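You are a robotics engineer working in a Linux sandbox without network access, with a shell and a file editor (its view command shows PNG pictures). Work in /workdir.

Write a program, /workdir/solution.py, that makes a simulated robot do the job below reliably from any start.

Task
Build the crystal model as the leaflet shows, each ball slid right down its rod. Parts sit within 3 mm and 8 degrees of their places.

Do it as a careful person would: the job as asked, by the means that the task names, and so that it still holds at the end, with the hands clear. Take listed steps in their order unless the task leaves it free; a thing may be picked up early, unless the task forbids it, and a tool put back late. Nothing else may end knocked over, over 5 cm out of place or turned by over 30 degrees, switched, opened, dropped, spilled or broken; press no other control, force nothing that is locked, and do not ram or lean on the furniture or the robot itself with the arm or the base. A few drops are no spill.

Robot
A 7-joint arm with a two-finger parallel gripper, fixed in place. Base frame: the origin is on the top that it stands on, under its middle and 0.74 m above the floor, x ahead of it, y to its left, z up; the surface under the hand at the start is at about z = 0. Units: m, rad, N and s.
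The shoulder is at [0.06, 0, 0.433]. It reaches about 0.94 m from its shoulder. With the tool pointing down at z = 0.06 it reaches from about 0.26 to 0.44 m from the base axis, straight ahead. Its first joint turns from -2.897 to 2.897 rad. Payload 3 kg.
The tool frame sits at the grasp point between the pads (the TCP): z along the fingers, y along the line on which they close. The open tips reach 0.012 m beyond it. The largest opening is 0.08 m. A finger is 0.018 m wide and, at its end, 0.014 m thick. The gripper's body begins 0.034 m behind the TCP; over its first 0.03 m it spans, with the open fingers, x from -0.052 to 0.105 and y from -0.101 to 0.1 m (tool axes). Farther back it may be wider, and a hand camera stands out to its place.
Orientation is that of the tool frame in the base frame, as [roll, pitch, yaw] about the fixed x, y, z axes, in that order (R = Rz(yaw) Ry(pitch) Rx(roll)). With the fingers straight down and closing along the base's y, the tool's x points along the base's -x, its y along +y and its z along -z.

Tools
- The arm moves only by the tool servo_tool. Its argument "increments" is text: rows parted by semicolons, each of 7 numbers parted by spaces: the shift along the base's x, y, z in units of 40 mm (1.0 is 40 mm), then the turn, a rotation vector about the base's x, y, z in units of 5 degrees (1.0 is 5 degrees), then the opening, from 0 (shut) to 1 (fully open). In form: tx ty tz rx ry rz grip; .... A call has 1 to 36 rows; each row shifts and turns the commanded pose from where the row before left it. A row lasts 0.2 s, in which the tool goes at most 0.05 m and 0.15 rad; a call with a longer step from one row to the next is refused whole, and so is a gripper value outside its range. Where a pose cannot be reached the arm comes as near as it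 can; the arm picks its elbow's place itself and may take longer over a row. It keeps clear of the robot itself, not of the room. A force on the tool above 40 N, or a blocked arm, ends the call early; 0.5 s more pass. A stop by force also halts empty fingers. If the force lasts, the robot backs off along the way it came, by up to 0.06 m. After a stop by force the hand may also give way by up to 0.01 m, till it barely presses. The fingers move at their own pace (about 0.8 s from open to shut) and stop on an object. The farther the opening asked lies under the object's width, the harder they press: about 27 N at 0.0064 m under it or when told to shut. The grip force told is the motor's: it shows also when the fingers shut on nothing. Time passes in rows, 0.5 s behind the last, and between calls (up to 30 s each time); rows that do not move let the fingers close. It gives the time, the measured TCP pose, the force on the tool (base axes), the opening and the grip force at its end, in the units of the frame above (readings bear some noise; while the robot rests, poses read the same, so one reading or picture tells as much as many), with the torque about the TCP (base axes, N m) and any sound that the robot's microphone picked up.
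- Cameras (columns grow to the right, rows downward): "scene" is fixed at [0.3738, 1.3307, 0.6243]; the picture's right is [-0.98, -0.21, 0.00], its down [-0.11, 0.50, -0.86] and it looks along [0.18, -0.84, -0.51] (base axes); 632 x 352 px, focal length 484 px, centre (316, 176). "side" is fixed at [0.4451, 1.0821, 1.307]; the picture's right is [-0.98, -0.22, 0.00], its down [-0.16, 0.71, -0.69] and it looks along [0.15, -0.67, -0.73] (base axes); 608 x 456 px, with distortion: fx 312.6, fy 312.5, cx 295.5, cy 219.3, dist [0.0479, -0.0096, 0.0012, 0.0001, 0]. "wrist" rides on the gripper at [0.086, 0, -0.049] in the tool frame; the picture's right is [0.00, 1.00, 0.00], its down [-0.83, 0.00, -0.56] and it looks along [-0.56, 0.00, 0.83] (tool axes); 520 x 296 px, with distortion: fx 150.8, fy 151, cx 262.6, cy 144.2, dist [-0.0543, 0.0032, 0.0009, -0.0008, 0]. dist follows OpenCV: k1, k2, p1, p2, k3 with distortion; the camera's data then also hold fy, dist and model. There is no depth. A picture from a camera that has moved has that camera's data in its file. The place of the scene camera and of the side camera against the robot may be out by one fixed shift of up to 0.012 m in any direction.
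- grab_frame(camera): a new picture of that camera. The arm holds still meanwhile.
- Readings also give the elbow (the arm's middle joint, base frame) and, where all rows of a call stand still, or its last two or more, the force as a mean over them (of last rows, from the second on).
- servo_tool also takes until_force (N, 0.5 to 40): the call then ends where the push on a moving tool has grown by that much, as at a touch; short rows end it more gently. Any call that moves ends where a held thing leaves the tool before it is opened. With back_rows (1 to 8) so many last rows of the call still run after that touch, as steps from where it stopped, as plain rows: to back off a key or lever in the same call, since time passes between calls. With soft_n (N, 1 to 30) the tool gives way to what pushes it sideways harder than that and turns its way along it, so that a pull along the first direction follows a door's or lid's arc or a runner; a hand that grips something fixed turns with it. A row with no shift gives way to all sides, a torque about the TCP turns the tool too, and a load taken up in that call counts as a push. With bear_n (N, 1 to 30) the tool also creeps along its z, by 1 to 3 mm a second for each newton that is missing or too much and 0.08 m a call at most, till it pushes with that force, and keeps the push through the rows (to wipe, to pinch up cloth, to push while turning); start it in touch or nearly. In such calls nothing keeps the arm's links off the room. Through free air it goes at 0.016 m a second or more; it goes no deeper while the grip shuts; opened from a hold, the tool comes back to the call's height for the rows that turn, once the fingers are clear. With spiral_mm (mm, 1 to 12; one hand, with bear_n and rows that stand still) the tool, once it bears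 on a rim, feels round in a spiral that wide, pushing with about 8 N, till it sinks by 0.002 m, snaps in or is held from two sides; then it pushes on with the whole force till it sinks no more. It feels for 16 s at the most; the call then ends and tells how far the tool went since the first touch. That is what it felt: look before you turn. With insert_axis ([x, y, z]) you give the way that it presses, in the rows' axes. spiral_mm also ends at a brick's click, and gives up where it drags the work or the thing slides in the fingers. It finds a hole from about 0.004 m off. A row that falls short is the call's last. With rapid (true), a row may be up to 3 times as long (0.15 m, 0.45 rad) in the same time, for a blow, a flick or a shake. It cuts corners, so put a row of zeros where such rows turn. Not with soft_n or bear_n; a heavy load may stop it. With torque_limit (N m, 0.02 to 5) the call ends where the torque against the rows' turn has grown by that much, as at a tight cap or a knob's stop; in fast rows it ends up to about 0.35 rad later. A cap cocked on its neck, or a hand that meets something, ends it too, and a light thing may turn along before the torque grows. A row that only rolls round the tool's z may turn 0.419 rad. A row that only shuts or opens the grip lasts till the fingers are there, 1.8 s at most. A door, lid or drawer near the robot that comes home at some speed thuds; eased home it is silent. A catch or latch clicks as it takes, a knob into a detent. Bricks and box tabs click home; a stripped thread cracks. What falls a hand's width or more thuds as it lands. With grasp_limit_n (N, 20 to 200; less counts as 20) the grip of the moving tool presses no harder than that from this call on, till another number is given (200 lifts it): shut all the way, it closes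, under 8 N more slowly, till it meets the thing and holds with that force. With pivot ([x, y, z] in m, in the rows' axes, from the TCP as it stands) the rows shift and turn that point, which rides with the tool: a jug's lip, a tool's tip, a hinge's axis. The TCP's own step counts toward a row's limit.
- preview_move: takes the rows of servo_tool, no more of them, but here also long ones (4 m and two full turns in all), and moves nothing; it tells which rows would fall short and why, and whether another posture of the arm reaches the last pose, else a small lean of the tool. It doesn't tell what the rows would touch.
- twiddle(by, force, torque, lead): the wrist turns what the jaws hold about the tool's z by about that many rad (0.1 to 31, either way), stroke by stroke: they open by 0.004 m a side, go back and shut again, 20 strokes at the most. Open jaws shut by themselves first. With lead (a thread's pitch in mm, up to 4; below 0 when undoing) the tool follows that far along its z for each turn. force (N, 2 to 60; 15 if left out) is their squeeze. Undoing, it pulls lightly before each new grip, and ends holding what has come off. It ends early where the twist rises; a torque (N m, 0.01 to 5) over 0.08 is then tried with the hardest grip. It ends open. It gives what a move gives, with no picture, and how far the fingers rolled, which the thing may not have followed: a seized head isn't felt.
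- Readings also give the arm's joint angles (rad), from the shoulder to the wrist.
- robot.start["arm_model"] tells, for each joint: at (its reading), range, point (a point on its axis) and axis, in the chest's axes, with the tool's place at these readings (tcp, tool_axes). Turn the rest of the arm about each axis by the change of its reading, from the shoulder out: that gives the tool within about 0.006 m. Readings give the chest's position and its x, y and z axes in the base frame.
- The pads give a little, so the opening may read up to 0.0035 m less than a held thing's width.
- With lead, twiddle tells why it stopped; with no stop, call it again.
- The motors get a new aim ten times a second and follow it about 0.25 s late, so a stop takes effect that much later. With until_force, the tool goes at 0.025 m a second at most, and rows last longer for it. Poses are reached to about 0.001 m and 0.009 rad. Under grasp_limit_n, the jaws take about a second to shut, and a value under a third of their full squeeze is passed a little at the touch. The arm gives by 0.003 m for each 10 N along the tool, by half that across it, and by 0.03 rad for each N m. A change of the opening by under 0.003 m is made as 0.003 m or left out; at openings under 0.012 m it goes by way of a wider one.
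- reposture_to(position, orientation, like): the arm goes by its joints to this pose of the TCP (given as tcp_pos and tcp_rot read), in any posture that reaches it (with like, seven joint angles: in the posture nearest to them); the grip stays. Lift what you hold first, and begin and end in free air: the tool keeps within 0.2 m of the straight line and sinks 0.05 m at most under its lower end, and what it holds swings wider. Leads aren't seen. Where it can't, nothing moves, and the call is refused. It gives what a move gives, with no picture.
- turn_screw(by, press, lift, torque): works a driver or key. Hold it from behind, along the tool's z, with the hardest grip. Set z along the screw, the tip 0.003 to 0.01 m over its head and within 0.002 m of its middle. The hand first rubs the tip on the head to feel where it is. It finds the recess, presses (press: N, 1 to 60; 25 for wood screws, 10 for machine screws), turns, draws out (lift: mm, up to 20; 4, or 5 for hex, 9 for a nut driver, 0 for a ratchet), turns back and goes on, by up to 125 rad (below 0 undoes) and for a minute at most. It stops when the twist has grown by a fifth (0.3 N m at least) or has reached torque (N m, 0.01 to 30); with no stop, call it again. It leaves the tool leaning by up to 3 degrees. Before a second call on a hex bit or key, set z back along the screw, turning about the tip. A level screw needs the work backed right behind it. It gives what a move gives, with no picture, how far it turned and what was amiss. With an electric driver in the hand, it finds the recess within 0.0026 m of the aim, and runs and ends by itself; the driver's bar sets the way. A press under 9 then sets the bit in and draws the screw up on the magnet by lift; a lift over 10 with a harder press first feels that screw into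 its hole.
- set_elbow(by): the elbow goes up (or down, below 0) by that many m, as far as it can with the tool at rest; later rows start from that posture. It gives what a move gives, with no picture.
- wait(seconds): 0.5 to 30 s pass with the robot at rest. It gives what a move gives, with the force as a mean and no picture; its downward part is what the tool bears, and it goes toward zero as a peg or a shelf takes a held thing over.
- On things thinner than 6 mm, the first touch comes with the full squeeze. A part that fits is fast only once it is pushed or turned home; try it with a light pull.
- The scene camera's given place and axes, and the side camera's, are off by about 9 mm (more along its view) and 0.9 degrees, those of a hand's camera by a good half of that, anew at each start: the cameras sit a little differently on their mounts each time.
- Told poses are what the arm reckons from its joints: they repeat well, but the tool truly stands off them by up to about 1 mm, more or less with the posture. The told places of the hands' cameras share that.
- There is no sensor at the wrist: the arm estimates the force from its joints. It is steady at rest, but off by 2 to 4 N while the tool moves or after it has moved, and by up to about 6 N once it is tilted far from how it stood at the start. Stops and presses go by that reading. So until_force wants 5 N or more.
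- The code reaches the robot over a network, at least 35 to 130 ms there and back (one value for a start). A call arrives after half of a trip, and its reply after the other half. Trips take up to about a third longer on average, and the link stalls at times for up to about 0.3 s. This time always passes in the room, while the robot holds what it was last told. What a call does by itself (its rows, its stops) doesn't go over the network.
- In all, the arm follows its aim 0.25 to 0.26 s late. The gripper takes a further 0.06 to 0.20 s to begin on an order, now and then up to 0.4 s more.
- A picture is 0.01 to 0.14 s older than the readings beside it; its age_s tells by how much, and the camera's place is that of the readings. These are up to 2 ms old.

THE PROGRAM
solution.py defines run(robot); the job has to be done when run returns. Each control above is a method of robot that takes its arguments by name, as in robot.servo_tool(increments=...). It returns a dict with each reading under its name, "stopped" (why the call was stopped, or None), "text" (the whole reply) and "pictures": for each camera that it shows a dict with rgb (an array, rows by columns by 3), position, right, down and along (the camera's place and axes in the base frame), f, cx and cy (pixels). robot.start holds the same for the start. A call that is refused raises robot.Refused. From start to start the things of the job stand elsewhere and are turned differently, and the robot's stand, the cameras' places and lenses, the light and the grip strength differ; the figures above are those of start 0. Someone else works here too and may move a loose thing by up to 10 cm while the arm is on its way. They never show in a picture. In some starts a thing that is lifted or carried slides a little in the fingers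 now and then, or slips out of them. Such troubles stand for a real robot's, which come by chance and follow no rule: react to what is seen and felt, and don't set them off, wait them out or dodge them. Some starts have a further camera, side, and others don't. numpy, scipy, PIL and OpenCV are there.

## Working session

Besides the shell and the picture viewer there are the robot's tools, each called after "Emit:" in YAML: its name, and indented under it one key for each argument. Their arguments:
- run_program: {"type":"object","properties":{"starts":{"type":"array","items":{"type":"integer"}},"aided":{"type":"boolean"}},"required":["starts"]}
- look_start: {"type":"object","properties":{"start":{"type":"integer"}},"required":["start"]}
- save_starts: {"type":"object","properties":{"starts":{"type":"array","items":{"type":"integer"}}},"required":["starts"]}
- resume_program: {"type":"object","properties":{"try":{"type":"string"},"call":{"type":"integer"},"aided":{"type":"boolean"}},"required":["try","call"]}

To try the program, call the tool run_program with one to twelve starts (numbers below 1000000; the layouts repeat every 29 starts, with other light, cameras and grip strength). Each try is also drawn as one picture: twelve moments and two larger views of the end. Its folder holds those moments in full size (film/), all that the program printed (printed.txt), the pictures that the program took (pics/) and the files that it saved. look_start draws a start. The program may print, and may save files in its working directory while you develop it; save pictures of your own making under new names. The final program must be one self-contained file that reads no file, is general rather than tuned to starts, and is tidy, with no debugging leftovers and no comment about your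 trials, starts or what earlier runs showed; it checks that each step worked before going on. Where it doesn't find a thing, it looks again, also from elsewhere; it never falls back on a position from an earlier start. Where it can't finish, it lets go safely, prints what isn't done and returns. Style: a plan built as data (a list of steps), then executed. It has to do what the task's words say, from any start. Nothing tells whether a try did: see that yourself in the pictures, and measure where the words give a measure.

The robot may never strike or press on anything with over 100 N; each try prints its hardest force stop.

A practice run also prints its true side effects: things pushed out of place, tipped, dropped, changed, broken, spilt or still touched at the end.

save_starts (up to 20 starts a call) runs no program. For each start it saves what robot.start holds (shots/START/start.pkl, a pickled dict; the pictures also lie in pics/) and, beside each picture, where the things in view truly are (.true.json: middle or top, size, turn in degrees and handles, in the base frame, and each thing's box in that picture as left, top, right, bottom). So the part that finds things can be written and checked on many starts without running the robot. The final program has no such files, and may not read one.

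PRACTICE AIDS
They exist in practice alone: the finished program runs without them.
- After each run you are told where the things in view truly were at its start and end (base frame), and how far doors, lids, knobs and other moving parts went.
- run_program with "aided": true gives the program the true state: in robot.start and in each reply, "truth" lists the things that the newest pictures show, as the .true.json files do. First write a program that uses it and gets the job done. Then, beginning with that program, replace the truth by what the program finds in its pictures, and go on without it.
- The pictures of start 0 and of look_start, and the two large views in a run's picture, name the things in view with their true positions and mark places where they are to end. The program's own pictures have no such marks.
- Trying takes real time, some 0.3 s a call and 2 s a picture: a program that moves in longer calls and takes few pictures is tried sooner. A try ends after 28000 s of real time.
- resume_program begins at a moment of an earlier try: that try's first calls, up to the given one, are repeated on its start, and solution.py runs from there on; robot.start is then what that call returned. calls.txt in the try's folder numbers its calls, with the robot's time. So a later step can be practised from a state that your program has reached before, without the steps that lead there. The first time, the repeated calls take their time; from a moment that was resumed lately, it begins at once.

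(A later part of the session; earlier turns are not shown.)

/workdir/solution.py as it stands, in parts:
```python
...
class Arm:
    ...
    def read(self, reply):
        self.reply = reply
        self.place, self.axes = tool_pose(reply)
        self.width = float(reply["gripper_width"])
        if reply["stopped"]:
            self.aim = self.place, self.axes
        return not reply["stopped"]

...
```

```bash
cd /workdir && sed -n 980,1450p solution.py
```

```text
# ---------------------------------------------------------------- what is on the bench

class Scene:
    """The loose parts, the base with what is on its rods, and the heights that the arm has to stay over."""

    def __init__(self):
        self.parts, self.trays = [], []
        self.stacks = [[] for _ in TIPS]
        self.base_place, self.base_axes = None, None
        self.chart = self.relief = self.steps = self.distances = self.room = None
        self.blocked_poses = []

    @property
    def steps_done(self):
        return sum(map(len, self.stacks))

    def free_rods(self, step):
        return tuple(rod for rod in step.rods if step not in self.stacks[rod])

    def on_rod(self, rod, step):
        return Part(step.kind, TIPS[rod] * LEVEL + step.height * UP, UP).moved(self.base_place, self.base_axes)

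    def tip(self, rod):
        return self.base_place + self.base_axes @ TIPS[rod]

    def others(self, without):
        """The loose parts, but for the one whose ball is at `without`."""
        return [part for part in self.parts if without is None or length(part.centre - without) > 0.012]

    def missing(self, colour, held):
        """How many of the balls of a colour that are still needed aren't known."""
        known = self.parts + ([held] if held else [])
        needed = sum(step.kind.colour == colour for step in PLAN[self.steps_done:])
        return needed - sum(part.kind.colour == colour for part in known)

    def part_blobs(self, without=None):
        mounted = [self.on_rod(rod, step) for rod, stack in enumerate(self.stacks) for step in stack]
        return np.concatenate([part.blobs() for part in self.others(without) + mounted] + [np.zeros((0, 4))])

    def obstacles(self, without=None, rod=None):
        """Spheres for all that stands on the bench, but for one part or one rod; parts are drawn out downward."""
        rods = [[*(self.tip(k) - depth * UP), ROD_RADIUS] for k in range(len(TIPS)) if k != rod
                for depth in (0.002, 0.009, 0.018, 0.03, 0.045, 0.06, 0.08, 0.1, 0.125, 0.15)]
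        pegs = [[*(peg - 0.003 * UP), 0.003] for middle, axes in self.trays
                for peg in middle + PEGS @ axes.T if without is None or length((peg - without) * LEVEL) > 0.012]
        parts = self.part_blobs(without)
        return np.concatenate([parts, parts - [0, 0, 0.025, 0], np.array(rods + pegs)])

    def gaps(self, points, radius=0.0, weight=1.0):
        """How far spheres are from the relief. Its tall parts are a cautious guess, so a shortfall counts less."""
        over = weight * (points[..., 2] - radius - self.chart.at(self.steps, points))
        beside = self.chart.at(self.distances, points) - radius
        return np.minimum(over, np.maximum(beside, 0.15 * beside))

    def refit_base(self, views, held=None):
        """Refines the base's pose where it still stands about there."""
        bare_from = [stack[-1].height + stack[-1].kind.above if stack else low
                     for stack, low in zip(self.stacks, COLLARS)]
        blobs = [np.concatenate([self.part_blobs()] + ([held.moved(v.tool_place, v.tool_axes).blobs()] if held else []))
                 for v in views]
        place, axes, agreement = fit_base(views, self.base_place, self.base_axes, bare_from, blobs)
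        found = agreement > 0.67
        if found:
            self.base_place, self.base_axes = place, axes
        return found

    def map(self, views, sightings, step):
        """Finds everything anew, and sees whether the step's part is on a rod. False where the base isn't found."""
        balls = locate_balls(views, sightings)
        centres = np.reshape([centre for _, centre in balls], (-1, 3))
        self.chart = self.chart or Chart(polar(0.66, np.mean([bearing(view.place) for view in views]), 0))
        colours = self.chart.colours(views, 0.01)
        if not self.find_base(views, colours):
            return False
        found = self.chart.rectangles(np.clip(colours[..., 1] - colours[..., 2], 0, 0.2), TRAY_HALF, 2)
        self.trays = [self.tray(middle, yaw, centres) for score, middle, yaw in found if score > 0.04]
        self.map_bench(views, centres)
        for rod in self.free_rods(step):
            centre, support = locate_ball(views, step.kind.colour, self.on_rod(rod, step).centre)
            if support > 1.6 and length(centre - self.on_rod(rod, step).centre) < 0.003:
                self.stacks[rod].append(step)
                break
        self.parts, others = [], []
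        for colour, centre in balls:
            taken = np.concatenate([self.part_blobs()[:, :3]] + [[other] for _, other in others])
            if self.chart.at(self.relief, centre) < 0.03 and length(taken - centre).min(initial=1) > 0.016:
                stemmed = standing_stem(colour, centre, views)
                if stemmed:
                    self.parts.append(stemmed)
                else:
                    others.append((colour, centre))
        blobs = self.part_blobs()
        self.parts += [identify(colour, centre, views, blobs) for colour, centre in others]
        return True

    def clues(self, views, colour):
        """A few places where several views show this colour and no known part explains it; the likeliest first."""
        ground = self.chart.points[(self.relief < 0.1) & in_reach(self.chart.points)]
        points = np.concatenate([ground + height * UP for height in (0.016, 0.032, 0.048)])
        hits = np.array([view.sample(view.masks[colour], points) * view.frames(points) for view in views])
        points, hits, blobs = points[hits.sum(0) > 1.2], hits[:, hits.sum(0) > 1.2], self.part_blobs()
        seen = np.array([view.shows(points, blobs) for view in views])
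        unexplained = (length(points[:, None] - blobs[:, :3]) > blobs[:, 3] + 0.01).all(1)
        score, found = unexplained * (hits * seen).sum(0) / (seen.sum(0) + 1), []
        while len(found) < 3 and score.max(initial=0) > 0.35:
            near = length(points - points[np.argmax(score)]) < 0.035
            found.append(np.average(points[near], 0, score[near] ** 4))
            score[near] = 0
        return found

    def find_base(self, views, colours):
        _, place, yaw = self.chart.rectangles(-np.clip(colours[..., 0], -0.8, 0), np.full(2, PLATE_HALF), 1)[0]
        options = [turn((yaw + k * np.pi / 2) * UP) for k in range(4)]
        before = options[0] if self.base_axes is None else self.base_axes
        self.base_place, self.base_axes = place, max(options, key=lambda axes: axes[:, 0] @ before[:, 0])
        return self.refit_base(sorted(views, key=lambda view: length(view.place - place))[:5])

    @staticmethod
    def tray(middle, yaw, centres):
        """A tray's frame, the way round in which more balls sit on its pegs."""
        def seated(axes):
            return sum(length((middle + PEGS @ axes.T - centre) * LEVEL).min() < 0.008 for centre in centres)

        return middle, max(turn(yaw * UP), turn((yaw + np.pi) * UP), key=seated)

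    def map_bench(self, views, balls):
        """Wherever the views haven't seen through to the bench, a tray or the base, something tall may stand."""
        def outside(middle, axes, half):
            return (np.abs(((points - middle) @ axes)[..., :2]) - half).max(-1)

        points = self.chart.points
        base = outside(self.base_place, self.base_axes, PLATE_HALF)
        trays = np.min([outside(*tray, TRAY_HALF) for tray in self.trays] + [np.ones_like(base)], 0)
        ball = length((points[:, :, None] - balls) * LEVEL).min(-1, initial=1.0)
        known = (base < 0.025) | (trays < 0.014) | (ball < 0.02)
        bench, floor = self.chart.grounds(views, (np.minimum(base, trays) < 0.04) & ~known)
        tops = self.chart.carve(views, bench | floor)
        tall = ~known & (tops > np.where(ball < 0.04, 0.13, 0.01))
        tops = tall * np.minimum(tops, self.ceiling(points[ndimage.binary_dilation(~tall) & tall]))
        self.relief = np.max([tops, PLATE_TOP * (base < 0.004), TRAY_TOP * (trays < 0.004)], 0)
        self.steps = np.where(self.relief > 0.06, 0, self.relief)
        self.distances = self.chart.distances(self.relief - self.steps)
        self.room = ndimage.distance_transform_edt((self.relief == 0) & (known | bench.any(0))) * Chart.CELL

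    def ceiling(self, outline):
        """Heights that things stay under. The leaflet leans back from the straight edge that faces the base."""
        cautious = np.where(reach_of(self.chart.points) < 0.53, LEAFLET_TOP, FURNITURE_TOP)
        outline = outline[(reach_of(outline) < 0.62) & (length(outline - self.base_place) < 0.42)]
        if len(outline) < 50:
            return cautious
        fronts = heading(bearing(self.base_place) + np.radians(np.arange(-45, 46)))
        offsets = fronts @ outline.T
        counts = np.array([(np.abs(row[:, None] - row) < 0.004).sum(1) for row in offsets])
        k, i = np.unravel_index(np.argmax(counts), counts.shape)
        side, depth = np.cross(UP, fronts[k]), offsets[k, i] - self.chart.points @ fronts[k]
        along = np.sort(outline[np.abs(offsets[k] - offsets[k, i]) < 0.008] @ side)
        foot = max(np.split(along, np.flatnonzero(np.diff(along) > 0.04) + 1), key=len)
        doubt = abs(np.ptp(foot) - LEAFLET_WIDTH) / 2
        beyond = np.abs(self.chart.points @ side - (foot[0] + foot[-1]) / 2) - LEAFLET_WIDTH / 2
        ramp = np.clip(0.012 + LEAFLET_SLOPE * depth, FURNITURE_TOP * (beyond > -doubt), LEAFLET_TOP)
        return cautious if doubt > 0.06 else np.where((depth > 0) & (beyond < doubt + 0.01), ramp, FURNITURE_TOP)

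    def unchanged(self, view, near):
        """Whether the base and the balls round a point are seen where they were, with none added."""
        rim = self.base_place + (0.073 * np.clip(1.5 * circle(UP, 32), -1, 1) + PLATE_TOP * UP) @ self.base_axes.T
        shades = view.sample(view.shade, rim)[view.shows(rim, self.part_blobs())]
        if len(shades) > 12 and np.ptp(np.percentile(shades, [20, 80])) > 1.7:
            return False
        known = [part for part in self.parts if length((part.centre - near) * LEVEL) < 0.16]
        for part in known:
            toward = part.centre + 1.2 * part.kind.radius * unit(view.place - part.centre)
            rim = toward + 0.7 * part.kind.radius * circle(unit(view.place - part.centre), 6)
            if view.shows(rim, self.part_blobs(part.centre)).all():
                seen = sight(view, part.centre, part.kind.colour)
                if not seen or seen.miss(part.centre) > 0.004:
                    return False
        balls = self.part_blobs()[:, :3]
        for seen in sight_balls(view, {part.kind.colour for part in self.parts}):
            if seen.support > 0.6 and length((seen.centre - near) * LEVEL) < 0.16:
                if self.chart.at(self.relief, seen.centre) < 0.03 and seen.miss(balls).min() > 0.008:
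                    return False
        return True


# ---------------------------------------------------------------- choosing poses

YAWS = np.radians(np.arange(0, 360, 5))
PICK_TILTS = np.radians(np.arange(0, 41, 5))
TURN_TILTS = np.radians(np.arange(-26, 50, 5))
CARRY_TILTS = TURN_TILTS[1:]
TRAVEL_HEIGHT = 0.235
COMFORT = 0.008
BASE_LEEWAY = 0.044


@dataclass
class Move:
    """The least margin, the tool axes to take a part and, if it goes on the bench, the spot and the axes there."""
    room: float
    part: Part = None
    axes: np.ndarray = None
    spot: np.ndarray = None
    turned: np.ndarray = None


def best_move(moves):
    return max(moves, key=lambda move: move.room, default=Move(-np.inf))


def hand_boxes(opening):
    """Rows of (x from, x to, |y| from, |y| to, z from, z to) in the tool frame; the first is a fingertip."""
    gap = opening / 2
    return np.array([[-0.009, 0.009, gap, gap + 0.015, -0.008, 0.012],
                     [-0.0105, 0.0105, gap, gap + 0.021, -0.022, -0.008],
                     [-0.0105, 0.0105, gap, gap + 0.0265, -0.036, -0.022],
                     [-0.022, 0.022, -0.101, 0.101, -0.05, -0.034],
                     [-0.027, 0.027, -0.105, 0.105, -0.07, -0.05],
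                     [-0.032, 0.032, -0.105, 0.105, -0.127, -0.07],
                     [-0.052, -0.025, -0.018, 0.018, -0.085, -0.045],
                     [0.08, 0.108, -0.014, 0.014, -0.075, -0.045],
                     [0.03, 0.09, -0.008, 0.008, -0.11, -0.06],
                     [-0.045, 0.045, -0.095, 0.095, -0.16, -0.1]])


def hand_gaps(scene, places, axes, opening, obstacles):
    """The least distance of the hand from the obstacles and the relief, for each pose."""
    obstacles = obstacles[length((obstacles[:, :3] - places.mean(0)) * LEVEL) < 0.25 + np.ptp(places, axis=0).max()]
    local = ((obstacles[:, :3] - places[:, None]) @ axes).astype(np.float32)
    local[..., 1] = np.abs(local[..., 1])
    gaps = []
    for k, box in enumerate(hand_boxes(opening).astype(np.float32)):
        outside = np.maximum(box[::2] - local, local - box[1::2])
        gap = length(np.maximum(outside, 0)) + np.minimum(outside.max(-1), 0) - obstacles[:, 3]
        edge = np.linspace(*box[2:4], int((box[3] - box[2]) / 0.02) + 2)
        corners = np.array([[x, sign * y, box[5]] for x in box[:2] for y in edge for sign in (1, -1)])
        points = places[:, None] + corners @ axes.transpose(0, 2, 1)
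        gaps += [gap.min(1, initial=1.0), scene.gaps(points, weight=2.5 if k == 0 else 1.0).min(1)]
    return np.min(gaps, 0)


def sphere_gaps(scene, centres, radii, obstacles):
    """The same for a set of spheres at each pose."""
    gaps = length(centres[:, :, None] - obstacles[:, :3]) - obstacles[:, 3] - radii[:, None]
    return np.minimum(gaps.min((1, 2), initial=1.0), scene.gaps(centres, radii).min(1))


def robot_gaps(scene, places, axes, forearm, opening, obstacles, drifts=DRIFTS):
    """The same for the hand, the wrist and the forearm, whose end swings round the hand as the elbow drifts."""
    wrist = places[:, None] - np.array([[0.17], [HAND_LENGTH]]) * axes[:, None, :, 2]
    swung = [places[:, None] + (forearm[:, 1:3] - places[:, None]) @ turn(drift * axes[..., 2]) for drift in drifts]
    radii = np.r_[0.065, 0.065, FOREARM_BLOBS[:, 2], np.tile(FOREARM_BLOBS[1:3, 2], len(drifts))]
    arm = sphere_gaps(scene, np.concatenate([wrist, forearm, *swung], 1), radii, obstacles[obstacles[:, 2] > 0.07])
    return np.minimum(arm, hand_gaps(scene, places, axes, opening, obstacles))


def margin(scene, places, axes, opening, obstacles, drifts=DRIFTS):
    """How safely the hand can come down to these poses: 1 and more is comfortable, below 0 it touches."""
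    shape = places.shape[:-1]
    places, axes = places.reshape(-1, 3), np.broadcast_to(axes, shape + (3, 3)).reshape(-1, 3, 3)
    posture = posture_for(places, axes)
    above = posture_for(places * LEVEL + np.maximum(places[:, 2:] + 0.06, TRAVEL_HEIGHT + 0.03) * UP, axes)
    gaps = robot_gaps(scene, places, axes, posture.forearm, opening, obstacles, drifts)
    ease = np.minimum(posture.ease, above.ease)
    room = np.minimum(gaps / COMFORT, np.where(ease > 0, ease, 4 * ease - 1))
    for place, blocked in scene.blocked_poses:
        alike = (length((places - place) * LEVEL) < 0.02) & ((axes * blocked).sum((1, 2)) > 1 + 2 * np.cos(0.3))
        room = np.where(alike, np.minimum(room, 0.3) - 0.3, room)
    return room.reshape(shape)


def tool_place(part, axes):
    """Where the TCP has to be to take the part with these tool axes; far balls are taken nearer the fingertips."""
    if not part.hold:
        short = np.clip(reach_of(part.centre) - 0.832, 0.004 if part.kind.radius < 0.017 else 0.002, 0.006)
        return part.centre - short * axes[..., 2]
    place = part.grip_point - 0.003 * axes[..., 2]
    fingertip = place[..., 2] + 0.012 * axes[..., 2, 2] - 0.009 * np.abs(axes[..., 2, 0])
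    floor = part.centre[2] - part.kind.depth(part.axis[2])
    return place + np.maximum(floor + 0.003 - fingertip, 0)[..., None] * UP


def in_hand(part, axes):
    return part.within(tool_place(part, axes), axes)


def opening_for(part):
    return part.width + (0.014 if part.hold else 0.009)


def insertion(kind):
    """How far a part goes on its rod before the fingers let go."""
    return 0.026 if kind.stemmed else 0.0125


def pick_margins(scene, part, axes):
    own_stems = part.blobs()[1:] if not part.hold else np.zeros((0, 4))
    obstacles = np.vstack([scene.obstacles(part.centre), own_stems])
    return margin(scene, tool_place(part, axes), axes, opening_for(part), obstacles, drifts=())


def thread_margins(scene, part, rod, held_mouth, axes):
    """Margins at the end of threading, for a part whose lower mouth is at `held_mouth` in the tool frame."""
    places = scene.tip(rod) - insertion(part.kind) * UP - (axes @ held_mouth[..., None])[..., 0]
    return margin(scene, places, axes, opening_for(part), scene.obstacles(rod=rod))


def choose_pick(scene, parts, rods):
    """The move for one of these upright parts that leaves most room at the pick and at one of the rods."""
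    parts, axes = [replace(part, hold=part.kind.hold) for part in parts], tool_axes(YAWS[:, None], PICK_TILTS)
    mouths = (parts[0].mouth - tool_place(parts[0], axes))[..., None, :] @ axes
    at_rod = np.max([thread_margins(scene, parts[0], rod, mouths[..., 0, :], axes) for rod in rods], (0, 1))
    options = []
    for part in parts:
        room = np.minimum(pick_margins(scene, part, axes), at_rod)
        score = np.minimum(room, 1) + 0.1 * np.minimum(room, 3) - 0.3 * np.abs(PICK_TILTS - np.radians(15))
        best = np.unravel_index(np.argmax(score), score.shape)
        # Far parts go first where they can: the centre rod takes them with the hand at any tilt.
        far = 4 * (reach_of(part.centre) - 0.7) * (rods == CENTRE and room[best] > 0.35)
        options.append((score[best] + far, Move(room[best], part, axes[best])))
    return max(options, key=lambda option: option[0])[1]


def upright_axes(held, yaws):
    """Tool axes, turned about the vertical by `yaws`, with which the held part stands upright."""
    level = tool_axes(0.0, 0.0)
    return turn(yaws[:, None] * UP) @ turn_onto(level @ held.axis, UP) @ level


def choose_rod(scene, held, rods, pose):
    """The rod and tool axes with most room, a good view of the base and little turning: (margin, rod, axes)."""
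    axes, options = upright_axes(held, YAWS), []
    for rod in rods:
        room = thread_margins(scene, held, rod, held.mouth, axes)
        inward = unit((scene.tip(0) - scene.tip(rod)) * LEVEL)
        roll = posture_for(scene.tip(rod) - axes @ held.mouth, axes).joints[:, 6] - posture_for(*pose).joints[6]
        score = np.minimum(room, 1) + 0.1 * np.minimum(room, 2) + 0.08 * axes[..., 0] @ inward - 0.04 * np.abs(roll)
        options.append((score.max(), room[np.argmax(score)], rod, axes[np.argmax(score)]))
    return max(options, key=lambda option: option[0])[1:]


def free_spots(scene, part):
    """Places on the bare bench, well within reach and away from everything but this part."""
    points, room = scene.chart.points[::8, ::8].reshape(-1, 3), scene.room[::8, ::8].ravel()
    others = length((points[:, None] - scene.part_blobs(part.centre)[:, :3]) * LEVEL).min(1, initial=1.0)
    score = np.minimum(np.minimum(room, others - 0.025), 0.07) - np.maximum(np.abs(reach_of(points) - 0.64) - 0.09, 0)
    score -= 0.02 * length(points - part.centre)
    best = np.argsort(-score)[:20]
    return points[best[score[best] > score.max() - 0.02]]


def resting_place(held, spot, axes):
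    """Where the TCP is when the held part touches the bench with its middle over the spot."""
    kind, axis = held.kind, heading(0.0) if held.axis is None else axes @ held.axis
    middle = axes @ held.centre + (kind.above - kind.below) / 2 * axis * LEVEL
    return spot - middle + (kind.depth(axis[..., 2]) + 0.0005)[..., None] * UP


def spot_margins(scene, part, held, spots, turned):
    """Margins to set a part down on each of these spots with each of these tool axes."""
    places = resting_place(held, spots[:, None], turned)
    return margin(scene, places, turned, opening_for(held), scene.obstacles(part.centre))


def choose_spot(scene, part, held, spots, turned, onward=np.inf):
    """Of these spots and tool axes, those with most room to set a part down: (margin, spot, axes)."""
    room = np.minimum(spot_margins(scene, part, held, spots, turned), onward)
    spot, k = np.unravel_index(np.argmax(room), room.shape)
    return room[spot, k], spots[spot], turned[k]


def grips_along(part):
    """Ways to take a lying part with the closing line square to its bore: (part with the end to go up, yaw)."""
    kind = part.kind
    ends = (part.axis, -part.axis) if kind.reversible else (part.axis,)
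    if not kind.stemmed:
        return [(replace(part, axis=end), azimuth(side)) for end in ends for side in ends]
    holds = np.arange(kind.above - 0.012, 0.6 * kind.above, -0.01)
    return [(replace(part, axis=end, hold=hold), azimuth(-end)) for end in ends for hold in holds]


def turn_moves(scene, part, spots):
    """Moves that stand a lying part on the bench; their room is that for setting it down."""
    lowest, slack = (np.radians(-58), 0.001) if part.kind.stemmed else (TURN_TILTS[0], np.radians(18))
    for grip, yaw in grips_along(part):
        for axes in tool_axes(yaw, TURN_TILTS):
            held = in_hand(grip, axes)
            wanted = np.arctan2(held.axis[0], -held.axis[2])
            tilt = np.clip(wanted, lowest, TURN_TILTS[-1])
            if abs(wanted - tilt) < slack:
                room, spot, turned = choose_spot(scene, part, held, spots, tool_axes(YAWS[::2], tilt))
                yield Move(min(room, 0.8) - 0.5 * abs(wanted - tilt), grip, axes, spot, turned)


def choose_shift(scene, part):
    """The best move for a part that isn't upright: to stand it up, or else to lay it where that can be done."""
    if part.axis is None:
        return choose_carry(scene, part)
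    spots = free_spots(scene, part)
    turns = [move for move in turn_moves(scene, part, spots) if move.room > -0.2]
    best = best_move(replace(move, room=min(move.room, pick_margins(scene, move.part, move.axes))) for move in turns)
    if best.room > 0.3:
        return best
    spins, onward = turn(YAWS[::2, None] * UP), np.full((len(spots), len(YAWS[::2])), -1.0)
    for move in turns:
        room = spot_margins(scene, part, in_hand(move.part, move.axes), spots, spins @ move.axes)
        onward = np.maximum(onward, np.minimum(room, move.room + 0.1 * room))
    carry = choose_carry(scene, part, onward)
    return carry if carry.room > best.room + 0.15 else best


def choose_carry(scene, part, onward=np.inf):
    """The best move that takes a part as it is to a handier spot; `onward` is the room there for the next move."""
    spots, yaws = free_spots(scene, part), YAWS[::2]
    grips = [(replace(part, hold=part.kind.hold * part.upright), tool_axes(YAWS[:, None], CARRY_TILTS))]
    if part.axis is not None and not part.upright:
        grips += [(grip, tool_axes(yaw, CARRY_TILTS)) for grip, yaw in grips_along(part) if grip.hold]
    picks = []
    for grip, axes in grips:
        room = np.minimum(pick_margins(scene, grip, axes), 1) - 0.05 * np.abs(CARRY_TILTS)
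        room -= 0.15 * (grip.hold and not part.upright)
        picks += [Move(score, grip, pick) for score, pick in zip(room.ravel(), axes.reshape(-1, 3, 3))]
    moves = []
    for pick in sorted(picks, key=lambda pick: -pick.room)[:12]:
        turned = turn(yaws[:, None] * UP) @ pick.axes
        there, spot, turned = choose_spot(scene, part, in_hand(pick.part, pick.axes), spots, turned, onward)
        moves.append(replace(pick, room=min(there, pick.room + 0.01 * there), spot=spot, turned=turned))
    return best_move(moves)


def choose_base_shift(scene, part, so_far):
    """The base's shift over bare bench that takes its rods farthest from a part; None where that's no help."""
    def plate_gaps(shift):
        local = (points - scene.base_place - shift) @ scene.base_axes
        return length(np.maximum(np.abs(local[..., :2]) - PLATE_HALF, 0))

    def clearance(shift):
        return min(length((scene.base_place + shift + TIPS @ scene.base_axes.T - part.centre) * LEVEL).min(), 0.13)

    blobs = np.concatenate([other.blobs() for other in scene.parts])
    points = np.vstack([blobs[:, :3], scene.chart.points[scene.room == 0]])
    gaps, radii = plate_gaps(0), np.r_[blobs[:, 3], np.zeros(len(points) - len(blobs))]
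    near = (gaps > 0.006) & (gaps < 0.12)
    points, wanted = points[near], np.minimum(gaps - 0.001, radii + 0.005)[near]
    shifts = (np.linspace(0.02, BASE_LEEWAY, 3)[:, None, None] * heading(YAWS[::3])).reshape(-1, 3)
    shifts = [shift for shift in shifts if length(so_far + shift) < BASE_LEEWAY + 0.001
              and all((plate_gaps(share * shift) >= wanted).all() for share in (0.3, 0.6, 1))]
    best = max(shifts, key=clearance, default=0)
    on_plate = scene.chart.at(scene.relief, part.centre) > 0.9 * PLATE_TOP
    return best if clearance(best) > clearance(0) + 0.015 and not on_plate else None


def choose_look(scene, point, yaw, eye, nearest):
    """A tool pose for a close view of a point from one side, or None. `eye` is the camera's place on the tool."""
    tilts, distances = np.radians([-10, 0, 10, 20])[:, None], nearest + np.array([0, 0.03, 0.06, 0.1, 0.15, 0.2])
    axes = tool_axes(yaw, tilts + 0 * distances)
    places = point - axes @ eye - distances[:, None] * tool_axes(yaw, tilts - np.radians(42))[..., 2]
    usable = margin(scene, places, axes, 0.04, scene.obstacles()) > 1
    best = np.unravel_index(np.argmin(np.where(usable, distances + 0.2 * np.abs(tilts + 0.05), np.inf)), usable.shape)
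    return (places[best], axes[best]) if usable[best] else None


# ---------------------------------------------------------------- carrying

def tracks(start, goal, vias):
    """Ways between two poses as seen from above, straight or by a further point: (places, tool axes) close together."""
    spin = (azimuth(goal[1][:, 0]) - azimuth(start[1][:, 0])) % (2 * np.pi)
    nod = Rotation.from_matrix(turn(-spin * UP) @ goal[1] @ start[1].T).as_rotvec()
    for yaw, via, share in product((spin, spin - 2 * np.pi), [(start[0] + goal[0]) / 2, *vias], (0, 0.5, 1)):
        corners = np.array([[*start[0], 0], [*via, share], [*goal[0], 1]])
        legs = np.diff(corners, axis=0)
```

```bash
cd /workdir && sed -n 1450,1925p solution.py
```

```text
        legs = np.diff(corners, axis=0)
        counts = np.maximum(length(legs[:, :2]) / 0.02, legs[:, 3] * np.hypot(yaw, length(nod)) / 0.16).astype(int) + 1
        points = np.vstack([np.linspace(*corners[:2], counts[0] + 1), np.linspace(*corners[1:], counts[1] + 1)[1:]])
        yield points[:, :3] * LEVEL, turn(points[:, 3:] * yaw * UP) @ turn(points[:, 3:] * nod) @ start[1]


def carry_gaps(scene, held, places, axes, obstacles):
    """The room round the robot and the part in its hand, which may also sag or slide."""
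    blobs = held.blobs()[::2]
    hanging = np.linspace(0, length(held.centre) + held.kind.below - held.kind.radius, 4)[1:, None] * UP
    centres = places[:, None] + blobs[:, :3] @ axes.transpose(0, 2, 1)
    radii = np.r_[blobs[:, 3], np.full(len(hanging), held.kind.radius)] + 0.012 * held.kind.stemmed
    return np.minimum(sphere_gaps(scene, np.concatenate([centres, places[:, None] - hanging], 1), radii, obstacles),
                      robot_gaps(scene, places, axes, posture_for(places, axes).forearm, held.width, obstacles))


def lowest_heights(scene, held, places, axes, wanted):
    """The lowest heights at which these poses have the wanted room; infinite where there is none."""
    obstacles, heights = scene.obstacles() + [0, 0, 0, 0.005], np.full(len(places), 0.35)
    for step in 0.16 / 2 ** np.arange(6):
        heights -= step * (carry_gaps(scene, held, places + (heights - step)[:, None] * UP, axes, obstacles) > wanted)
    return np.where(heights < 0.35, heights, np.inf)


def plan_route(scene, held, start, goal):
    """Poses that take the held part to the goal, low over the near bench where it would fall softly; or None."""
    vias = scene.base_place + 0.145 * heading(bearing(scene.base_place) + np.radians([115, 145, 180, 215, 245]))
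    vias = [via for via in vias if length((via - start[0]) * LEVEL) + length((via - goal[0]) * LEVEL)
            < length((goal[0] - start[0]) * LEVEL) + 0.2]
    ends = [robot_gaps(scene, place[None], axes[None], posture_for(place, axes).forearm[None], held.width,
                       np.zeros((0, 4)))[0] for place, axes in (start, goal)]
    routes = []
    for places, axes in tracks(start, goal, vias):
        if posture_for(places + 0.12 * UP, axes).ease[1:-1].min() < 0:
            continue
        # Beside a tall thing at either end, it is enough not to come any nearer to it.
        wanted = np.min([np.where(length(places - place * LEVEL) < 0.05, min(gap - 0.0005, COMFORT), COMFORT)
                         for (place, _), gap in zip((start, goal), ends)], 0)
        heights = ndimage.maximum_filter1d(lowest_heights(scene, held, places, axes, wanted), 3)
        heights = np.r_[start[0][2], heights, goal[0][2]]
        heights = np.minimum(np.maximum.accumulate(heights), np.maximum.accumulate(heights[::-1])[::-1])
        if np.isfinite(heights).all():
            padded = np.r_[0, np.arange(len(places)), -1]
            places, axes = places[padded] + heights[:, None] * UP, axes[padded]
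            if posture_for(places, axes).ease[1:-1].min() > 0:
                middles = (places[1:] + places[:-1]) / 2
                harm = (middles[:, 2] - length(held.centre)) * (1 + 10 * np.maximum(reach_of(middles) - 0.6, 0))
                routes.append((harm @ durations(places, axes, CARRY_SPEED), places, axes))
    return min(routes, key=lambda route: route[0])[1:] if routes else None


# ---------------------------------------------------------------- the work

# (reach, bearing from the work's middle, height, camera's side from outward, tilt), angles in degrees
SURVEY = [(0.35, 18, 0.42, -180, 0), (0.35, -5, 0.42, -180, 0), (0.42, 8, 0.42, -180, 0), (0.55, 0, 0.42, -180, 0),
          (0.62, -22, 0.33, -205, 10), (0.62, 22, 0.33, -155, 10), (0.70, 22, 0.28, -75, 20),
          (0.70, -22, 0.28, -85, 15), (0.73, -22, 0.28, 0, 25), (0.70, 0, 0.30, 0, 25), (0.73, 24, 0.28, 5, 25)]
# Shifts (camera's side, closing line) of the aim at one try after another to get on a rod.
FEELERS = [(0, 0), (0, 0), (0.0015, 0), (-0.0015, 0), (0, 0.0015), (0, -0.0015)]
ATTEMPTS = 8


class Trouble(Exception):
    """Things aren't as they were thought to be; a new look at the bench may help."""


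class BadGrip(Trouble):
    """The part in the hand has to be set down and taken anew."""


class Moved(Trouble):
    """The parts round the one to be taken don't look as they did."""


class Stuck(Trouble):
    """No part can be got at, as far as the last look at the bench showed."""


class GivenUp(Exception):
    """The job can't go on."""


class Builder:
    def __init__(self, robot):
        self.robot, self.arm, self.mount, self.scene = robot, Arm(robot), Mount(), Scene()
        self.mount.learn(robot.start["pictures"]["wrist"], self.arm.place, self.arm.axes)
        self.held = self.middle = None
        self.base_shift = np.zeros(3)
        self.calibrated = self.informed = False
        self.troubles = []

    def met(self, kind):
        """How often this kind of trouble has come up in the present step."""
        return sum(isinstance(trouble, kind) for trouble in self.troubles)

    # -- moving

    def go(self, arrived, what):
        """Raises Trouble unless a move went through with the held part still in the hand."""
        self.check_grip()
        if not arrived:
            raise Trouble(f"{what} was blocked")

    def check_grip(self):
        if self.held and not self.holding():
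            name = self.held.kind.name
            self.let_go()
            raise Trouble(f"the {name} has slipped out")

    def holding(self):
        return -0.0055 < self.arm.width - self.held.width < 0.003

    def clear_height(self):
        if not self.held:
            return TRAVEL_HEIGHT + 0.015
        return TRAVEL_HEIGHT + length(self.held.centre) + self.held.kind.below

    def rise(self):
        aim = self.arm.aim[0]
        if aim[2] < self.clear_height() - 0.001:
            self.go(self.arm.line(aim * LEVEL + self.clear_height() * UP), "the way up")

    def travel(self, place, axes):
        """Goes over the rods to a place above this one."""
        self.rise()
        self.go(self.arm.swing(place * LEVEL + max(place[2], self.clear_height()) * UP, axes), "the way across")
        self.go(self.arm.rest(), "the way across")

    def carry(self, place, axes):
        """Takes the held part to a pose: by a low way where there is one, else over the rods."""
        route = plan_route(self.scene, self.held, self.arm.aim, (place, axes))
        if route:
            self.go(self.arm.follow(*route, CARRY_SPEED, rest=2), "the way across")
        else:
            self.travel(place, axes)
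            self.descend(place, axes)

    def descend(self, place, axes=None, gently=False):
        limits = {"speed": 0.025, "until_force": 9} if gently else {"speed": 0.1}
        arrived = self.arm.line(place, axes, rest=3, **limits)
        if not arrived and (not self.held or self.holding()):
            self.scene.blocked_poses.append((place, self.arm.axes))
        self.go(arrived, "the way down")

    # -- looking

    def look(self):
        reply = self.robot.grab_frame(camera="wrist")
        picture = reply["pictures"]["wrist"]
        self.mount.learn(picture, self.arm.place, self.arm.axes)
        return View(picture, self.mount)


    def find_work(self):
        """The bearing of the work: between the red and the green balls, as seen from about there."""
        angle = bearing(self.arm.place)
        elsewhere = [0.5 * angle, 0.0, -0.7, 0.7]
        for _ in range(8):
            self.travel(polar(0.5, angle, 0.42), tool_axes(angle + np.pi, 0.0))
            view, groups = self.look(), []
            for colour in ("red", "green"):
                balls = [seen.at_height(0.022) for seen in find_balls(view, colour) if seen.support > 0.5]
                bearings = [bearing(ball) for ball in balls if reach_of(ball) > 0.55]
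                groups += [np.median(bearings)] if len(bearings) > 1 else []
            if len(groups) == 2 and np.ptp(groups) < 1.0 and abs(np.mean(groups) - angle) < 0.4:
                return np.mean(groups)
            if groups and abs(np.mean(groups) - angle) > 0.1:
                angle += np.clip(np.mean(groups) - angle, -0.6, 0.6)
            elif elsewhere:
                angle = elsewhere.pop(0)
        raise GivenUp("the kit wasn't found")

    def survey(self, step):
        """Looks the bench over and finds everything anew; from further places while the step's part is missing."""
        if self.middle is None:
            self.middle = self.find_work()
        views, sightings, kind = [], [], step.kind
        for shift in (0, 0.15, -0.15):
            for reach, side, height, yaw, tilt in SURVEY:
                angle = self.middle + shift + np.radians(side)
                self.travel(polar(reach, angle, height), tool_axes(angle + np.radians(yaw), np.radians(tilt)))
                views.append(self.look())
                sightings += sight_balls(views[-1])
            self.calibrated = self.calibrated or calibrate(self.mount, sightings)
            self.informed = self.calibrated and self.scene.map(views, sightings, step)
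            if self.informed:
                self.middle = bearing(self.scene.base_place)
                self.follow_clues(views)
                if self.scene.missing(kind.colour, self.held) <= 0 or any(p.kind is kind for p in self.scene.parts):
                    return
        if not self.informed:
            raise Trouble("the model's base wasn't found")

    def follow_clues(self, views):
        """Takes a closer look where a missing ball may be."""
        for colour in RADIUS:
            for clue in self.scene.clues(views, colour) if self.scene.missing(colour, self.held) > 0 else ():
                part = self.inspect(colour, clue, 0.22)
                if part and length(self.scene.part_blobs()[:, :3] - part.centre).min(initial=1) > 0.016:
                    self.scene.parts.append(part)
                if self.scene.missing(colour, self.held) <= 0:
                    break

    def inspect(self, colour, point, nearest=0.14):
        """Looks at a ball that is about here from several sides; gives its part, or None."""
        views = []
        for yaw in np.radians([-240, -180, -120, -60, 0]) + bearing(point):
            pose = choose_look(self.scene, point, yaw, self.mount.place, nearest + 0.1 * bool(self.held))
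            if pose:
                self.arm.opening = self.arm.opening if self.held else 0.04
                self.travel(*pose)
                self.descend(*pose)
                views.append(self.look())
        nearby = [seen.centre for view in views for seen in find_balls(view, colour, point[2])]
        for guess in [point] + sorted(nearby, key=lambda centre: length(centre - point))[:2]:
            centre, support = locate_ball(views, colour, guess)
            if support > 1 and length(centre - point) < 0.04:
                blobs = self.scene.part_blobs(point)
                part = standing_stem(colour, centre, views) or identify(colour, centre, views, blobs)
                return part
        return None

    def look_round(self, part):
        """Brings what is known of a loose part up to date."""
        found = self.inspect(part.kind.colour, part.centre)
        if found is None or len(self.scene.others(found.centre)) < len(self.scene.others(part.centre)):
            raise Trouble(f"a {part.kind.name} has gone")
        self.scene.parts = self.scene.others(part.centre) + [found]
        return found

    # -- handling

    def move_base(self, shift):
        """Lifts the base just off the bench by the tip of its centre rod, and sets it down a little way off."""
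        self.arm.opening = 0.02
        self.travel(self.scene.tip(0), tool_axes(bearing(self.scene.base_place) - np.pi / 2, 0.0))
        if not self.scene.refit_base([self.look()]):
            raise Trouble("the base isn't where it was")
        place = self.scene.tip(0) + 0.0005 * UP
        self.descend(place, gently=True)
        self.arm.grip(0.0)
        if self.arm.width > ROD_RADIUS and self.arm.line(place + 0.007 * UP, speed=0.01, rest=2):
            self.arm.line(self.arm.aim[0] + shift, speed=0.02, rest=1, until_force=12)
        self.base_shift += (self.arm.place - place) * LEVEL
        self.arm.line(self.arm.aim[0] * LEVEL + (place[2] - 0.001) * UP, speed=0.01, rest=2)
        self.arm.grip(0.02)

    def take(self, move):
        """Picks a part up; it is measured twice on the way down."""
        part, axes, name = replace(move.part), move.axes, move.part.kind.name
        if pick_margins(self.scene, part, axes) < 0 and not self.met(Stuck):
            shift = choose_base_shift(self.scene, part, self.base_shift)
            if shift is not None:
                self.move_base(shift)
                raise Stuck(f"the {name} lay too close to the base")
        if move.room < -0.6:
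            raise Stuck(f"the hand has no room to take the {name}")
        self.travel(tool_place(part, axes), axes)
        if self.met(Moved) < 2 and not self.scene.unchanged(self.look(), part.centre):
            raise Moved("the parts seem to have been moved")
        self.arm.opening = opening_for(part)
        self.descend(tool_place(part, axes) + 0.035 * UP, gently=move.room < 0.6)
        seen = sight(self.look(), part.centre, part.kind.colour, 4.0)
        if not seen or not seen.fits(part.centre, 0.005):
            raise Trouble(f"the {name} isn't where it was")
        part.centre = seen.at_height((part.centre[2] + seen.centre[2]) / 2)
        place = tool_place(part, axes)
        self.go(self.arm.line(place + 0.026 * UP, speed=0.025, until_force=9), "the way down")
        if not self.arm.line(place, speed=0.025, rest=2, until_force=8) and length(self.arm.place - place) > 0.004:
            self.scene.blocked_poses.append((place, axes))
            raise Trouble(f"the fingers met something beside the {name}")
        self.held = part.within(self.arm.place, self.arm.axes)
        self.arm.grip(0.0)
        if not self.holding():
            self.let_go()
            raise Trouble(f"the {name} wasn't caught")
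        self.scene.parts = self.scene.others(part.centre)
        self.go(self.arm.line(self.arm.aim[0] + 0.024 * UP, speed=0.04), "the way up")

    def check_held(self, view):
        """Measures the part in the hand anew; gives how far its ball has shifted."""
        before, now = self.held, examine(view, self.held)
        if now is None:
            raise BadGrip(f"the {before.kind.name} isn't seen in the hand")
        self.held = now
        return length(now.centre - before.centre)

    def let_go(self):
        self.arm.grip(opening_for(self.held) + 0.001)
        self.held = None

    def put_down(self, spot, axes):
        """Sets the held part on the bench, and gives it as it is thought to lie."""
        kind = self.held.kind
        self.carry(resting_place(self.held, spot, axes) + (0.025 + kind.above * kind.stemmed) * UP, axes)
        if kind.stemmed:
            self.held = examine(self.look(), self.held) or self.held
            if self.held.hold and (axes @ self.held.axis)[2] > 0.95:
                axes = turn_onto(axes @ self.held.axis, UP) @ axes
            self.descend(resting_place(self.held, spot, axes) + 0.025 * UP, axes, gently=True)
        self.held = examine(self.look(), self.held) or self.held
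        self.arm.line(resting_place(self.held, spot, axes), speed=0.02, rest=1, until_force=6)
        self.check_grip()
        part = replace(self.held.moved(self.arm.place, self.arm.axes), hold=0.0)
        self.let_go()
        self.arm.rest(1.0)
        self.go(self.arm.line(self.arm.aim[0] + 0.03 * UP, speed=0.04), "the way up")
        self.scene.parts.append(part)
        return part

    def lay_aside(self):
        """Sets the held part down on the nearest free spot, the way up that it is."""
        part = self.held.moved(self.arm.place, self.arm.axes)
        turned = turn(YAWS[::2, None] * UP) @ self.arm.axes
        self.put_down(*choose_spot(self.scene, part, self.held, free_spots(self.scene, part), turned)[1:])

    def shift(self, move):
        """Takes a part, sets it down elsewhere and sees how it lies there."""
        self.take(move)
        return self.look_round(self.put_down(move.spot, move.turned))

    def find_lying(self, kind):
        """A part of this kind among the balls of its colour, each looked at closely."""
        candidates = [part for part in self.scene.parts if part.kind.colour == kind.colour]
        for candidate in sorted(candidates, key=lambda part: (part.upright, part.kind is not kind)):
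            part = self.look_round(candidate)
            if part.kind is kind:
                return part
        raise Stuck(f"no {kind.name} is in sight")

    def fetch(self, kind, rods):
        """Gets an upright part of this kind into the hand, held so that it can go on one of the rods."""
        lying, carried = None, False
        for _ in range(ATTEMPTS):
            upright = [part for part in self.scene.parts if part.kind is kind and part.upright]
            if upright:
                move = choose_pick(self.scene, upright, rods)
                carry = choose_carry(self.scene, move.part) if move.room < 0.45 and not carried else move
                if carry.room <= move.room + 0.1 * (move.room > 0.1):
                    return self.take(move)
                lying, carried = self.shift(carry), True
            elif lying is None or lying.kind is not kind:
                lying = self.find_lying(kind)
            else:
                lying = self.shift(choose_shift(self.scene, lying))
        raise Trouble(f"the {kind.name} couldn't be stood up")

    # -- threading

    def over_rod(self, rod, axes):
        """The pose in which the held part's lower end is on the rod's tip."""
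        lean = axes @ self.held.axis
        if angle_between(lean, UP) > np.radians(1.5 if self.held.kind.stemmed else 5):
            axes = turn_onto(lean, UP) @ axes
        return self.scene.tip(rod) - axes @ self.held.mouth, axes

    def approach(self, rods):
        """Brings the held part over one of the rods; gives the rod and the view from there."""
        for _ in range(3):
            room, rod, axes = choose_rod(self.scene, self.held, rods, self.arm.aim)
            if room < 0:
                break
            place, axes = self.over_rod(rod, axes)
            self.carry(place + 0.035 * UP, axes)
            view = self.look()
            self.check_held(view)
            if not self.scene.refit_base([view], self.held):
                raise Trouble("the base isn't where it was")
            axes = self.over_rod(rod, axes)[1]
            if thread_margins(self.scene, self.held, rod, self.held.mouth, axes) > min(room, 1) - 0.25:
                return rod, view
        raise BadGrip("the hand has no clear way to the rod")

    def push_on(self, place, depth):
        """Lowers the held part from the rod's tip, giving way sideways as it goes on; gives how far it got."""
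        goal, sunk = place - depth * UP, 0.0
        for _ in range(3):
            arrived = self.arm.line(goal, speed=0.015, until_force=6)
            self.check_grip()
            before, sunk = sunk, place[2] - self.arm.place[2]
            if arrived or sunk > 0.75 * depth or sunk < before + 0.0015:
                break
            goal = self.arm.place * LEVEL + goal[2] * UP
        return sunk

    def thread(self, rods):
        """Lowers the held part on to one of the rods and lets it slide; gives the rod."""
        rod, high = self.approach(rods)
        depth = insertion(self.held.kind)
        for feeler in FEELERS:
            place, axes = self.over_rod(rod, self.arm.aim[1])
            if thread_margins(self.scene, self.held, rod, self.held.mouth, axes) < -0.25:
                break
            self.descend(place + 0.014 * UP, axes)
            view = self.look()
            self.check_held(view)
            if not self.scene.refit_base([high, view], self.held):
                raise Trouble("the base has been moved")
            place, axes = self.over_rod(rod, axes)
            place = place + unit(axes[:, :2].T * LEVEL).T @ feeler
            self.go(self.arm.line(place + 0.003 * UP, axes, speed=0.02, rest=1), "the way to the rod")
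            sunk = self.push_on(place, depth)
            if sunk - self.check_held(self.look()) > 0.6 * depth:
                self.let_go()
                return rod
            self.go(self.arm.line(self.arm.aim[0] + (sunk + 0.01) * UP, speed=0.03), "the way up")
        raise BadGrip(f"the {self.held.kind.name} wouldn't go on its rod")

    def seated(self, rod, step):
        """Whether the part is seen right down its rod."""
        wanted = self.scene.on_rod(rod, step).centre
        self.go(self.arm.line(self.arm.aim[0] + 0.04 * UP, speed=0.08, rest=2), "the way up")
        for side in (None, -45, -135, -225, 0):
            if side is not None:
                yaw = bearing(wanted) + np.radians(side)
                self.travel(wanted + 0.03 * heading(yaw), tool_axes(yaw, np.radians(10)))
            seen = sight(self.look(), wanted, step.kind.colour)
            if seen and seen.fits(wanted, 0.0025):
                return True
        return False

    # -- steps

    def attempt(self, step):
        rods = self.scene.free_rods(step)
        if self.held is None:
            self.fetch(step.kind, rods)
        try:
            rod = self.thread(rods)
        except BadGrip:
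            self.lay_aside()
            raise
        if not self.seated(rod, step):
            raise Trouble(f"the {step.kind.name} isn't seen down its rod")
        self.scene.stacks[rod].append(step)

    def do(self, step):
        """Puts one part on the model."""
        done, self.troubles = self.scene.steps_done, []
        while self.met(Trouble) < ATTEMPTS and self.met(Stuck) < 3:
            try:
                if not self.informed:
                    self.survey(step)
                if self.scene.steps_done == done:
                    self.attempt(step)
                return
            except Trouble as trouble:
                print(f"Trouble: {trouble}.")
                self.troubles.append(trouble)
                self.informed = False
        raise GivenUp(f"the {step.kind.name} couldn't be put on {step.where}")

    def withdraw(self):
        """Sets down what is still in the hand, and takes the hand clear."""
        for _ in range(3):
            with suppress(Trouble):
                if self.held:
                    self.lay_aside()
                return self.rise()


def run(robot):
    builder = Builder(robot)
    try:
        for step in PLAN:
            builder.do(step)
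        print("The model is built.")
    except (GivenUp, robot.Refused) as reason:
        left = Counter(PLAN[builder.scene.steps_done:])
        print(f"Stopped: {reason}. Not done:", "; ".join(f"{n} x {s.kind.name} on {s.where}" for s, n in left.items()))
    finally:
        builder.withdraw()
```

```bash
cd /workdir && grep -n "# DBG" src/*.py | cut -c1-170 | head -70; python3 - <<'E'
import ast,re,collections
s=open('solution.py').read()
t=ast.parse(s)
names=collections.Counter(re.findall(r'[A-Za-z_][A-Za-z_0-9]*',s))
for n in ast.walk(t):
    if isinstance(n,(ast.FunctionDef,ast.ClassDef)) and names[n.name]<2: print('unused def',n.name)
    if isinstance(n,ast.Name) and isinstance(n.ctx,ast.Store) and names[n.id]<2: print('unused name',n.id,n.lineno)
    if isinstance(n,ast.alias) and names[(n.asname or n.name)]<2: print('unused import',n.name)
    if isinstance(n,ast.Attribute) and isinstance(n.ctx,ast.Store) and names[n.attr]<2: print('unused attr',n.attr,n.lineno)
for f in ast.walk(t):
    if isinstance(f,ast.FunctionDef):
        st=collections.Counter();ld=collections.Counter()
        for n in ast.walk(f):
            if isinstance(n,ast.Name): (st if isinstance(n.ctx,ast.Store) else ld)[n.id]+=1
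            if isinstance(n,ast.arg): st[n.arg]+=1
        for k in st:
            if not ld[k] and k not in('_','self'): print('unused local',f.name,k)
L=s.split('\n')
for i in range(2,len(L)):
    if L[i].startswith(' ') and not L[i-1] and not L[i-2]: print('double blank before',i+1)
    if i>2 and not L[i] and not L[i-1] and not L[i-2]: print('triple blank',i+1)
E
```

```text
src/a_idbg.py:1:def note(*a):  # DBG
src/a_idbg.py:2:    with np.printoptions(precision=4, suppress=True, linewidth=200, legacy="1.25"):  # DBG
src/a_idbg.py:3:        text = " ".join("%.3f" % v if isinstance(v, (float, np.floating)) else str(v) for v in a)  # DBG
src/a_idbg.py:4:    with open("notes.txt", "a") as f:  # DBG
src/a_idbg.py:5:        f.write(text + "\n")  # DBG
src/a_idbg.py:6:def record(*a):  # DBG
src/a_idbg.py:7:    import pickle  # DBG
src/a_idbg.py:8:    with open("looks.pkl", "ab") as f:  # DBG
src/a_idbg.py:9:        pickle.dump(a, f)  # DBG
src/d_arm.py:27:        self.force = np.array(reply["contact_force"], float)  # DBG
src/d_arm.py:29:        if "ound" in reply.get("text", "").split("\n")[-1] or reply.get("sound"): note("   SOUND", reply.get("sound"), reply["text"][-150:])  # DBG
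src/d_arm.py:30:        if "leant" in reply.get("text", "") or "touch" in reply.get("text", ""): note("   LEANT", [l for l in reply["text"].split("\n") if "leant" in l or
src/d_arm.py:65:            import sys; note("   REFUSED", place, self.place, posture_for(place, axes).joints, self.reply.get("joint angles"), sys.exc_info()[1])  # DBG
src/e_parts.py:97:    note("   support", [(c[0], round(float(s), 1)) for s, c, _ in found])  # DBG
src/e_parts.py:213:        note("   ss", colour, centre, match[0], match.max())  # DBG
src/e_parts.py:230:        note("   id", colour, centre, len(views), "hole", holes.max(), holes[:12].max(), np.degrees(np.arccos(bore[2])))  # DBG
src/e_parts.py:235:        note("   st", colour, centre, len(views), "stem", match.max(), axes[np.argmax(match)])  # DBG
src/e_parts.py:275:        note("   no mouth", match.max())  # DBG
src/e_parts.py:279:    note("     mouth", match.max(), np.degrees((axis - about) @ view.tool_axes)[:2].round(1))  # DBG
src/g_scene.py:64:        note("   base", (place + axes @ TIPS[0] - self.tip(0)) * 1000, agreement)  # DBG
src/g_scene.py:111:            note("   clue", colour, found[-1], score.max())  # DBG
src/g_scene.py:162:        note("   leaflet", np.degrees(azimuth(fronts[k])), offsets[k, i], foot[0], foot[-1], np.ptp(foot))  # DBG
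src/g_scene.py:172:        if len(shades) > 12: note("   plate", len(shades), np.ptp(np.percentile(shades, [20, 80])))  # DBG
src/g_scene.py:182:                    note("   gone", part.kind.name, part.centre, seen and seen.miss(part.centre))  # DBG
src/g_scene.py:188:                    note("   new", seen.colour, seen.centre)  # DBG
src/i_job.py:59:            note("DROP", name, self.arm.place, "r", reach_of(self.arm.place), "base", length((self.arm.place - self.scene.base_place) * LEVEL))  # DBG
src/i_job.py:89:        note("   route", route and round(durations(*route, 0.1).sum(), 1), route and route[0][:, 2].max(), "off", (self.arm.place - place) * 1000, "joints
src/i_job.py:104:        self.truth = reply.get("truth", [])  # DBG
src/i_job.py:105:        self.shots = getattr(self, "shots", 0) + 1  # DBG
src/i_job.py:106:        record(self.shots, self.truth, self.mount.error, self.held and (self.held.kind.name, self.held.centre, self.held.axis, self.held.hold), self.arm.
src/i_job.py:109:    def true(self, part):  # DBG
src/i_job.py:110:        near = [t for t in self.truth if t["name"] == part.kind.name]  # DBG
src/i_job.py:111:        if near:  # DBG
src/i_job.py:112:            shift = (part.kind.above - part.kind.below) / 2 * (UP if part.axis is None else part.axis)  # DBG
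src/i_job.py:113:            t = min(near, key=lambda t: length(t["centre"] - part.centre - shift))  # DBG
src/i_job.py:114:            return "true err %s tilt %s" % (np.round((part.centre + shift - t["centre"]) * 1000, 1), t["tilt"])  # DBG
src/i_job.py:115:        return ""  # DBG
src/i_job.py:128:            note("work", angle, groups)  # DBG
src/i_job.py:153:                note("survey", self.mount.error, self.mount.shift, "".join(p.kind.name[0] + ("" if p.upright else "?") for p in self.scene.parts), len(se
src/i_job.py:185:                note("  inspect", part.kind.name, part.centre, part.axis, self.true(part), "#", self.shots)  # DBG
src/i_job.py:208:        note("slide", shift, self.arm.width, self.arm.force)  # DBG
src/i_job.py:211:        note("  slid", self.arm.place - place, self.arm.width, self.arm.force, self.arm.reply["stopped"])  # DBG
src/i_job.py:234:        note("  low", (seen.centre - part.centre) * 1000, round(float(seen.support), 2), "#", self.shots)  # DBG
src/i_job.py:236:        note("   ", self.true(part))  # DBG
src/i_job.py:241:            note("    met", (self.arm.place - place) * 1000, self.arm.force)  # DBG
src/i_job.py:243:        note("    at", (self.arm.place - place) * 1000, self.arm.reply["stopped"] or "", "dq", np.round(np.array(self.arm.reply.get("joint angles", np.ze
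src/i_job.py:249:        self.taken = self.arm.reply["time_s"]  # DBG
src/i_job.py:252:        note("    got", self.arm.width, self.arm.force)  # DBG
src/i_job.py:260:        note("   held", now.centre * 1000, "moved", (now.centre - before.centre) * 1000, "lean", np.degrees((view.tool_axes @ now.axis)[:2] @ unit(view.t
src/i_job.py:280:        note("   put", part.centre, part.axis, self.true(part), self.arm.force, "#", self.shots)  # DBG
src/i_job.py:295:        if move.part: note("shift", move.part.kind.name, move.part.centre, move.part.axis, move.part.hold, move.room, move.spot, np.degrees(np.arcsin([mo
src/i_job.py:315:                note("pick", kind.name, move.part.centre, "r", reach_of(move.part.centre), "room", move.room, "tilt", np.degrees(np.arcsin(move.axes[2, 0
src/i_job.py:339:            note("  rod", rod, room)  # DBG
src/i_job.py:358:            note("    in", (self.arm.place - place) * 1000, self.arm.force, "" if arrived else "STOP")  # DBG
src/i_job.py:382:            note("    over", (self.arm.place - place) * 1000)  # DBG
src/i_job.py:387:            note("    RETRY")  # DBG
src/i_job.py:400:            note("  seat", side, seen and ((seen.centre - wanted) * 1000, round(float(seen.miss(wanted)) * 1000, 1), seen.support), self.true(self.scene.
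src/i_job.py:432:                note("TROUBLE", trouble, self.arm.reply["stopped"], self.arm.width, self.arm.reply["time_s"], "#", self.shots)  # DBG
unused def run
double blank before 1603
```

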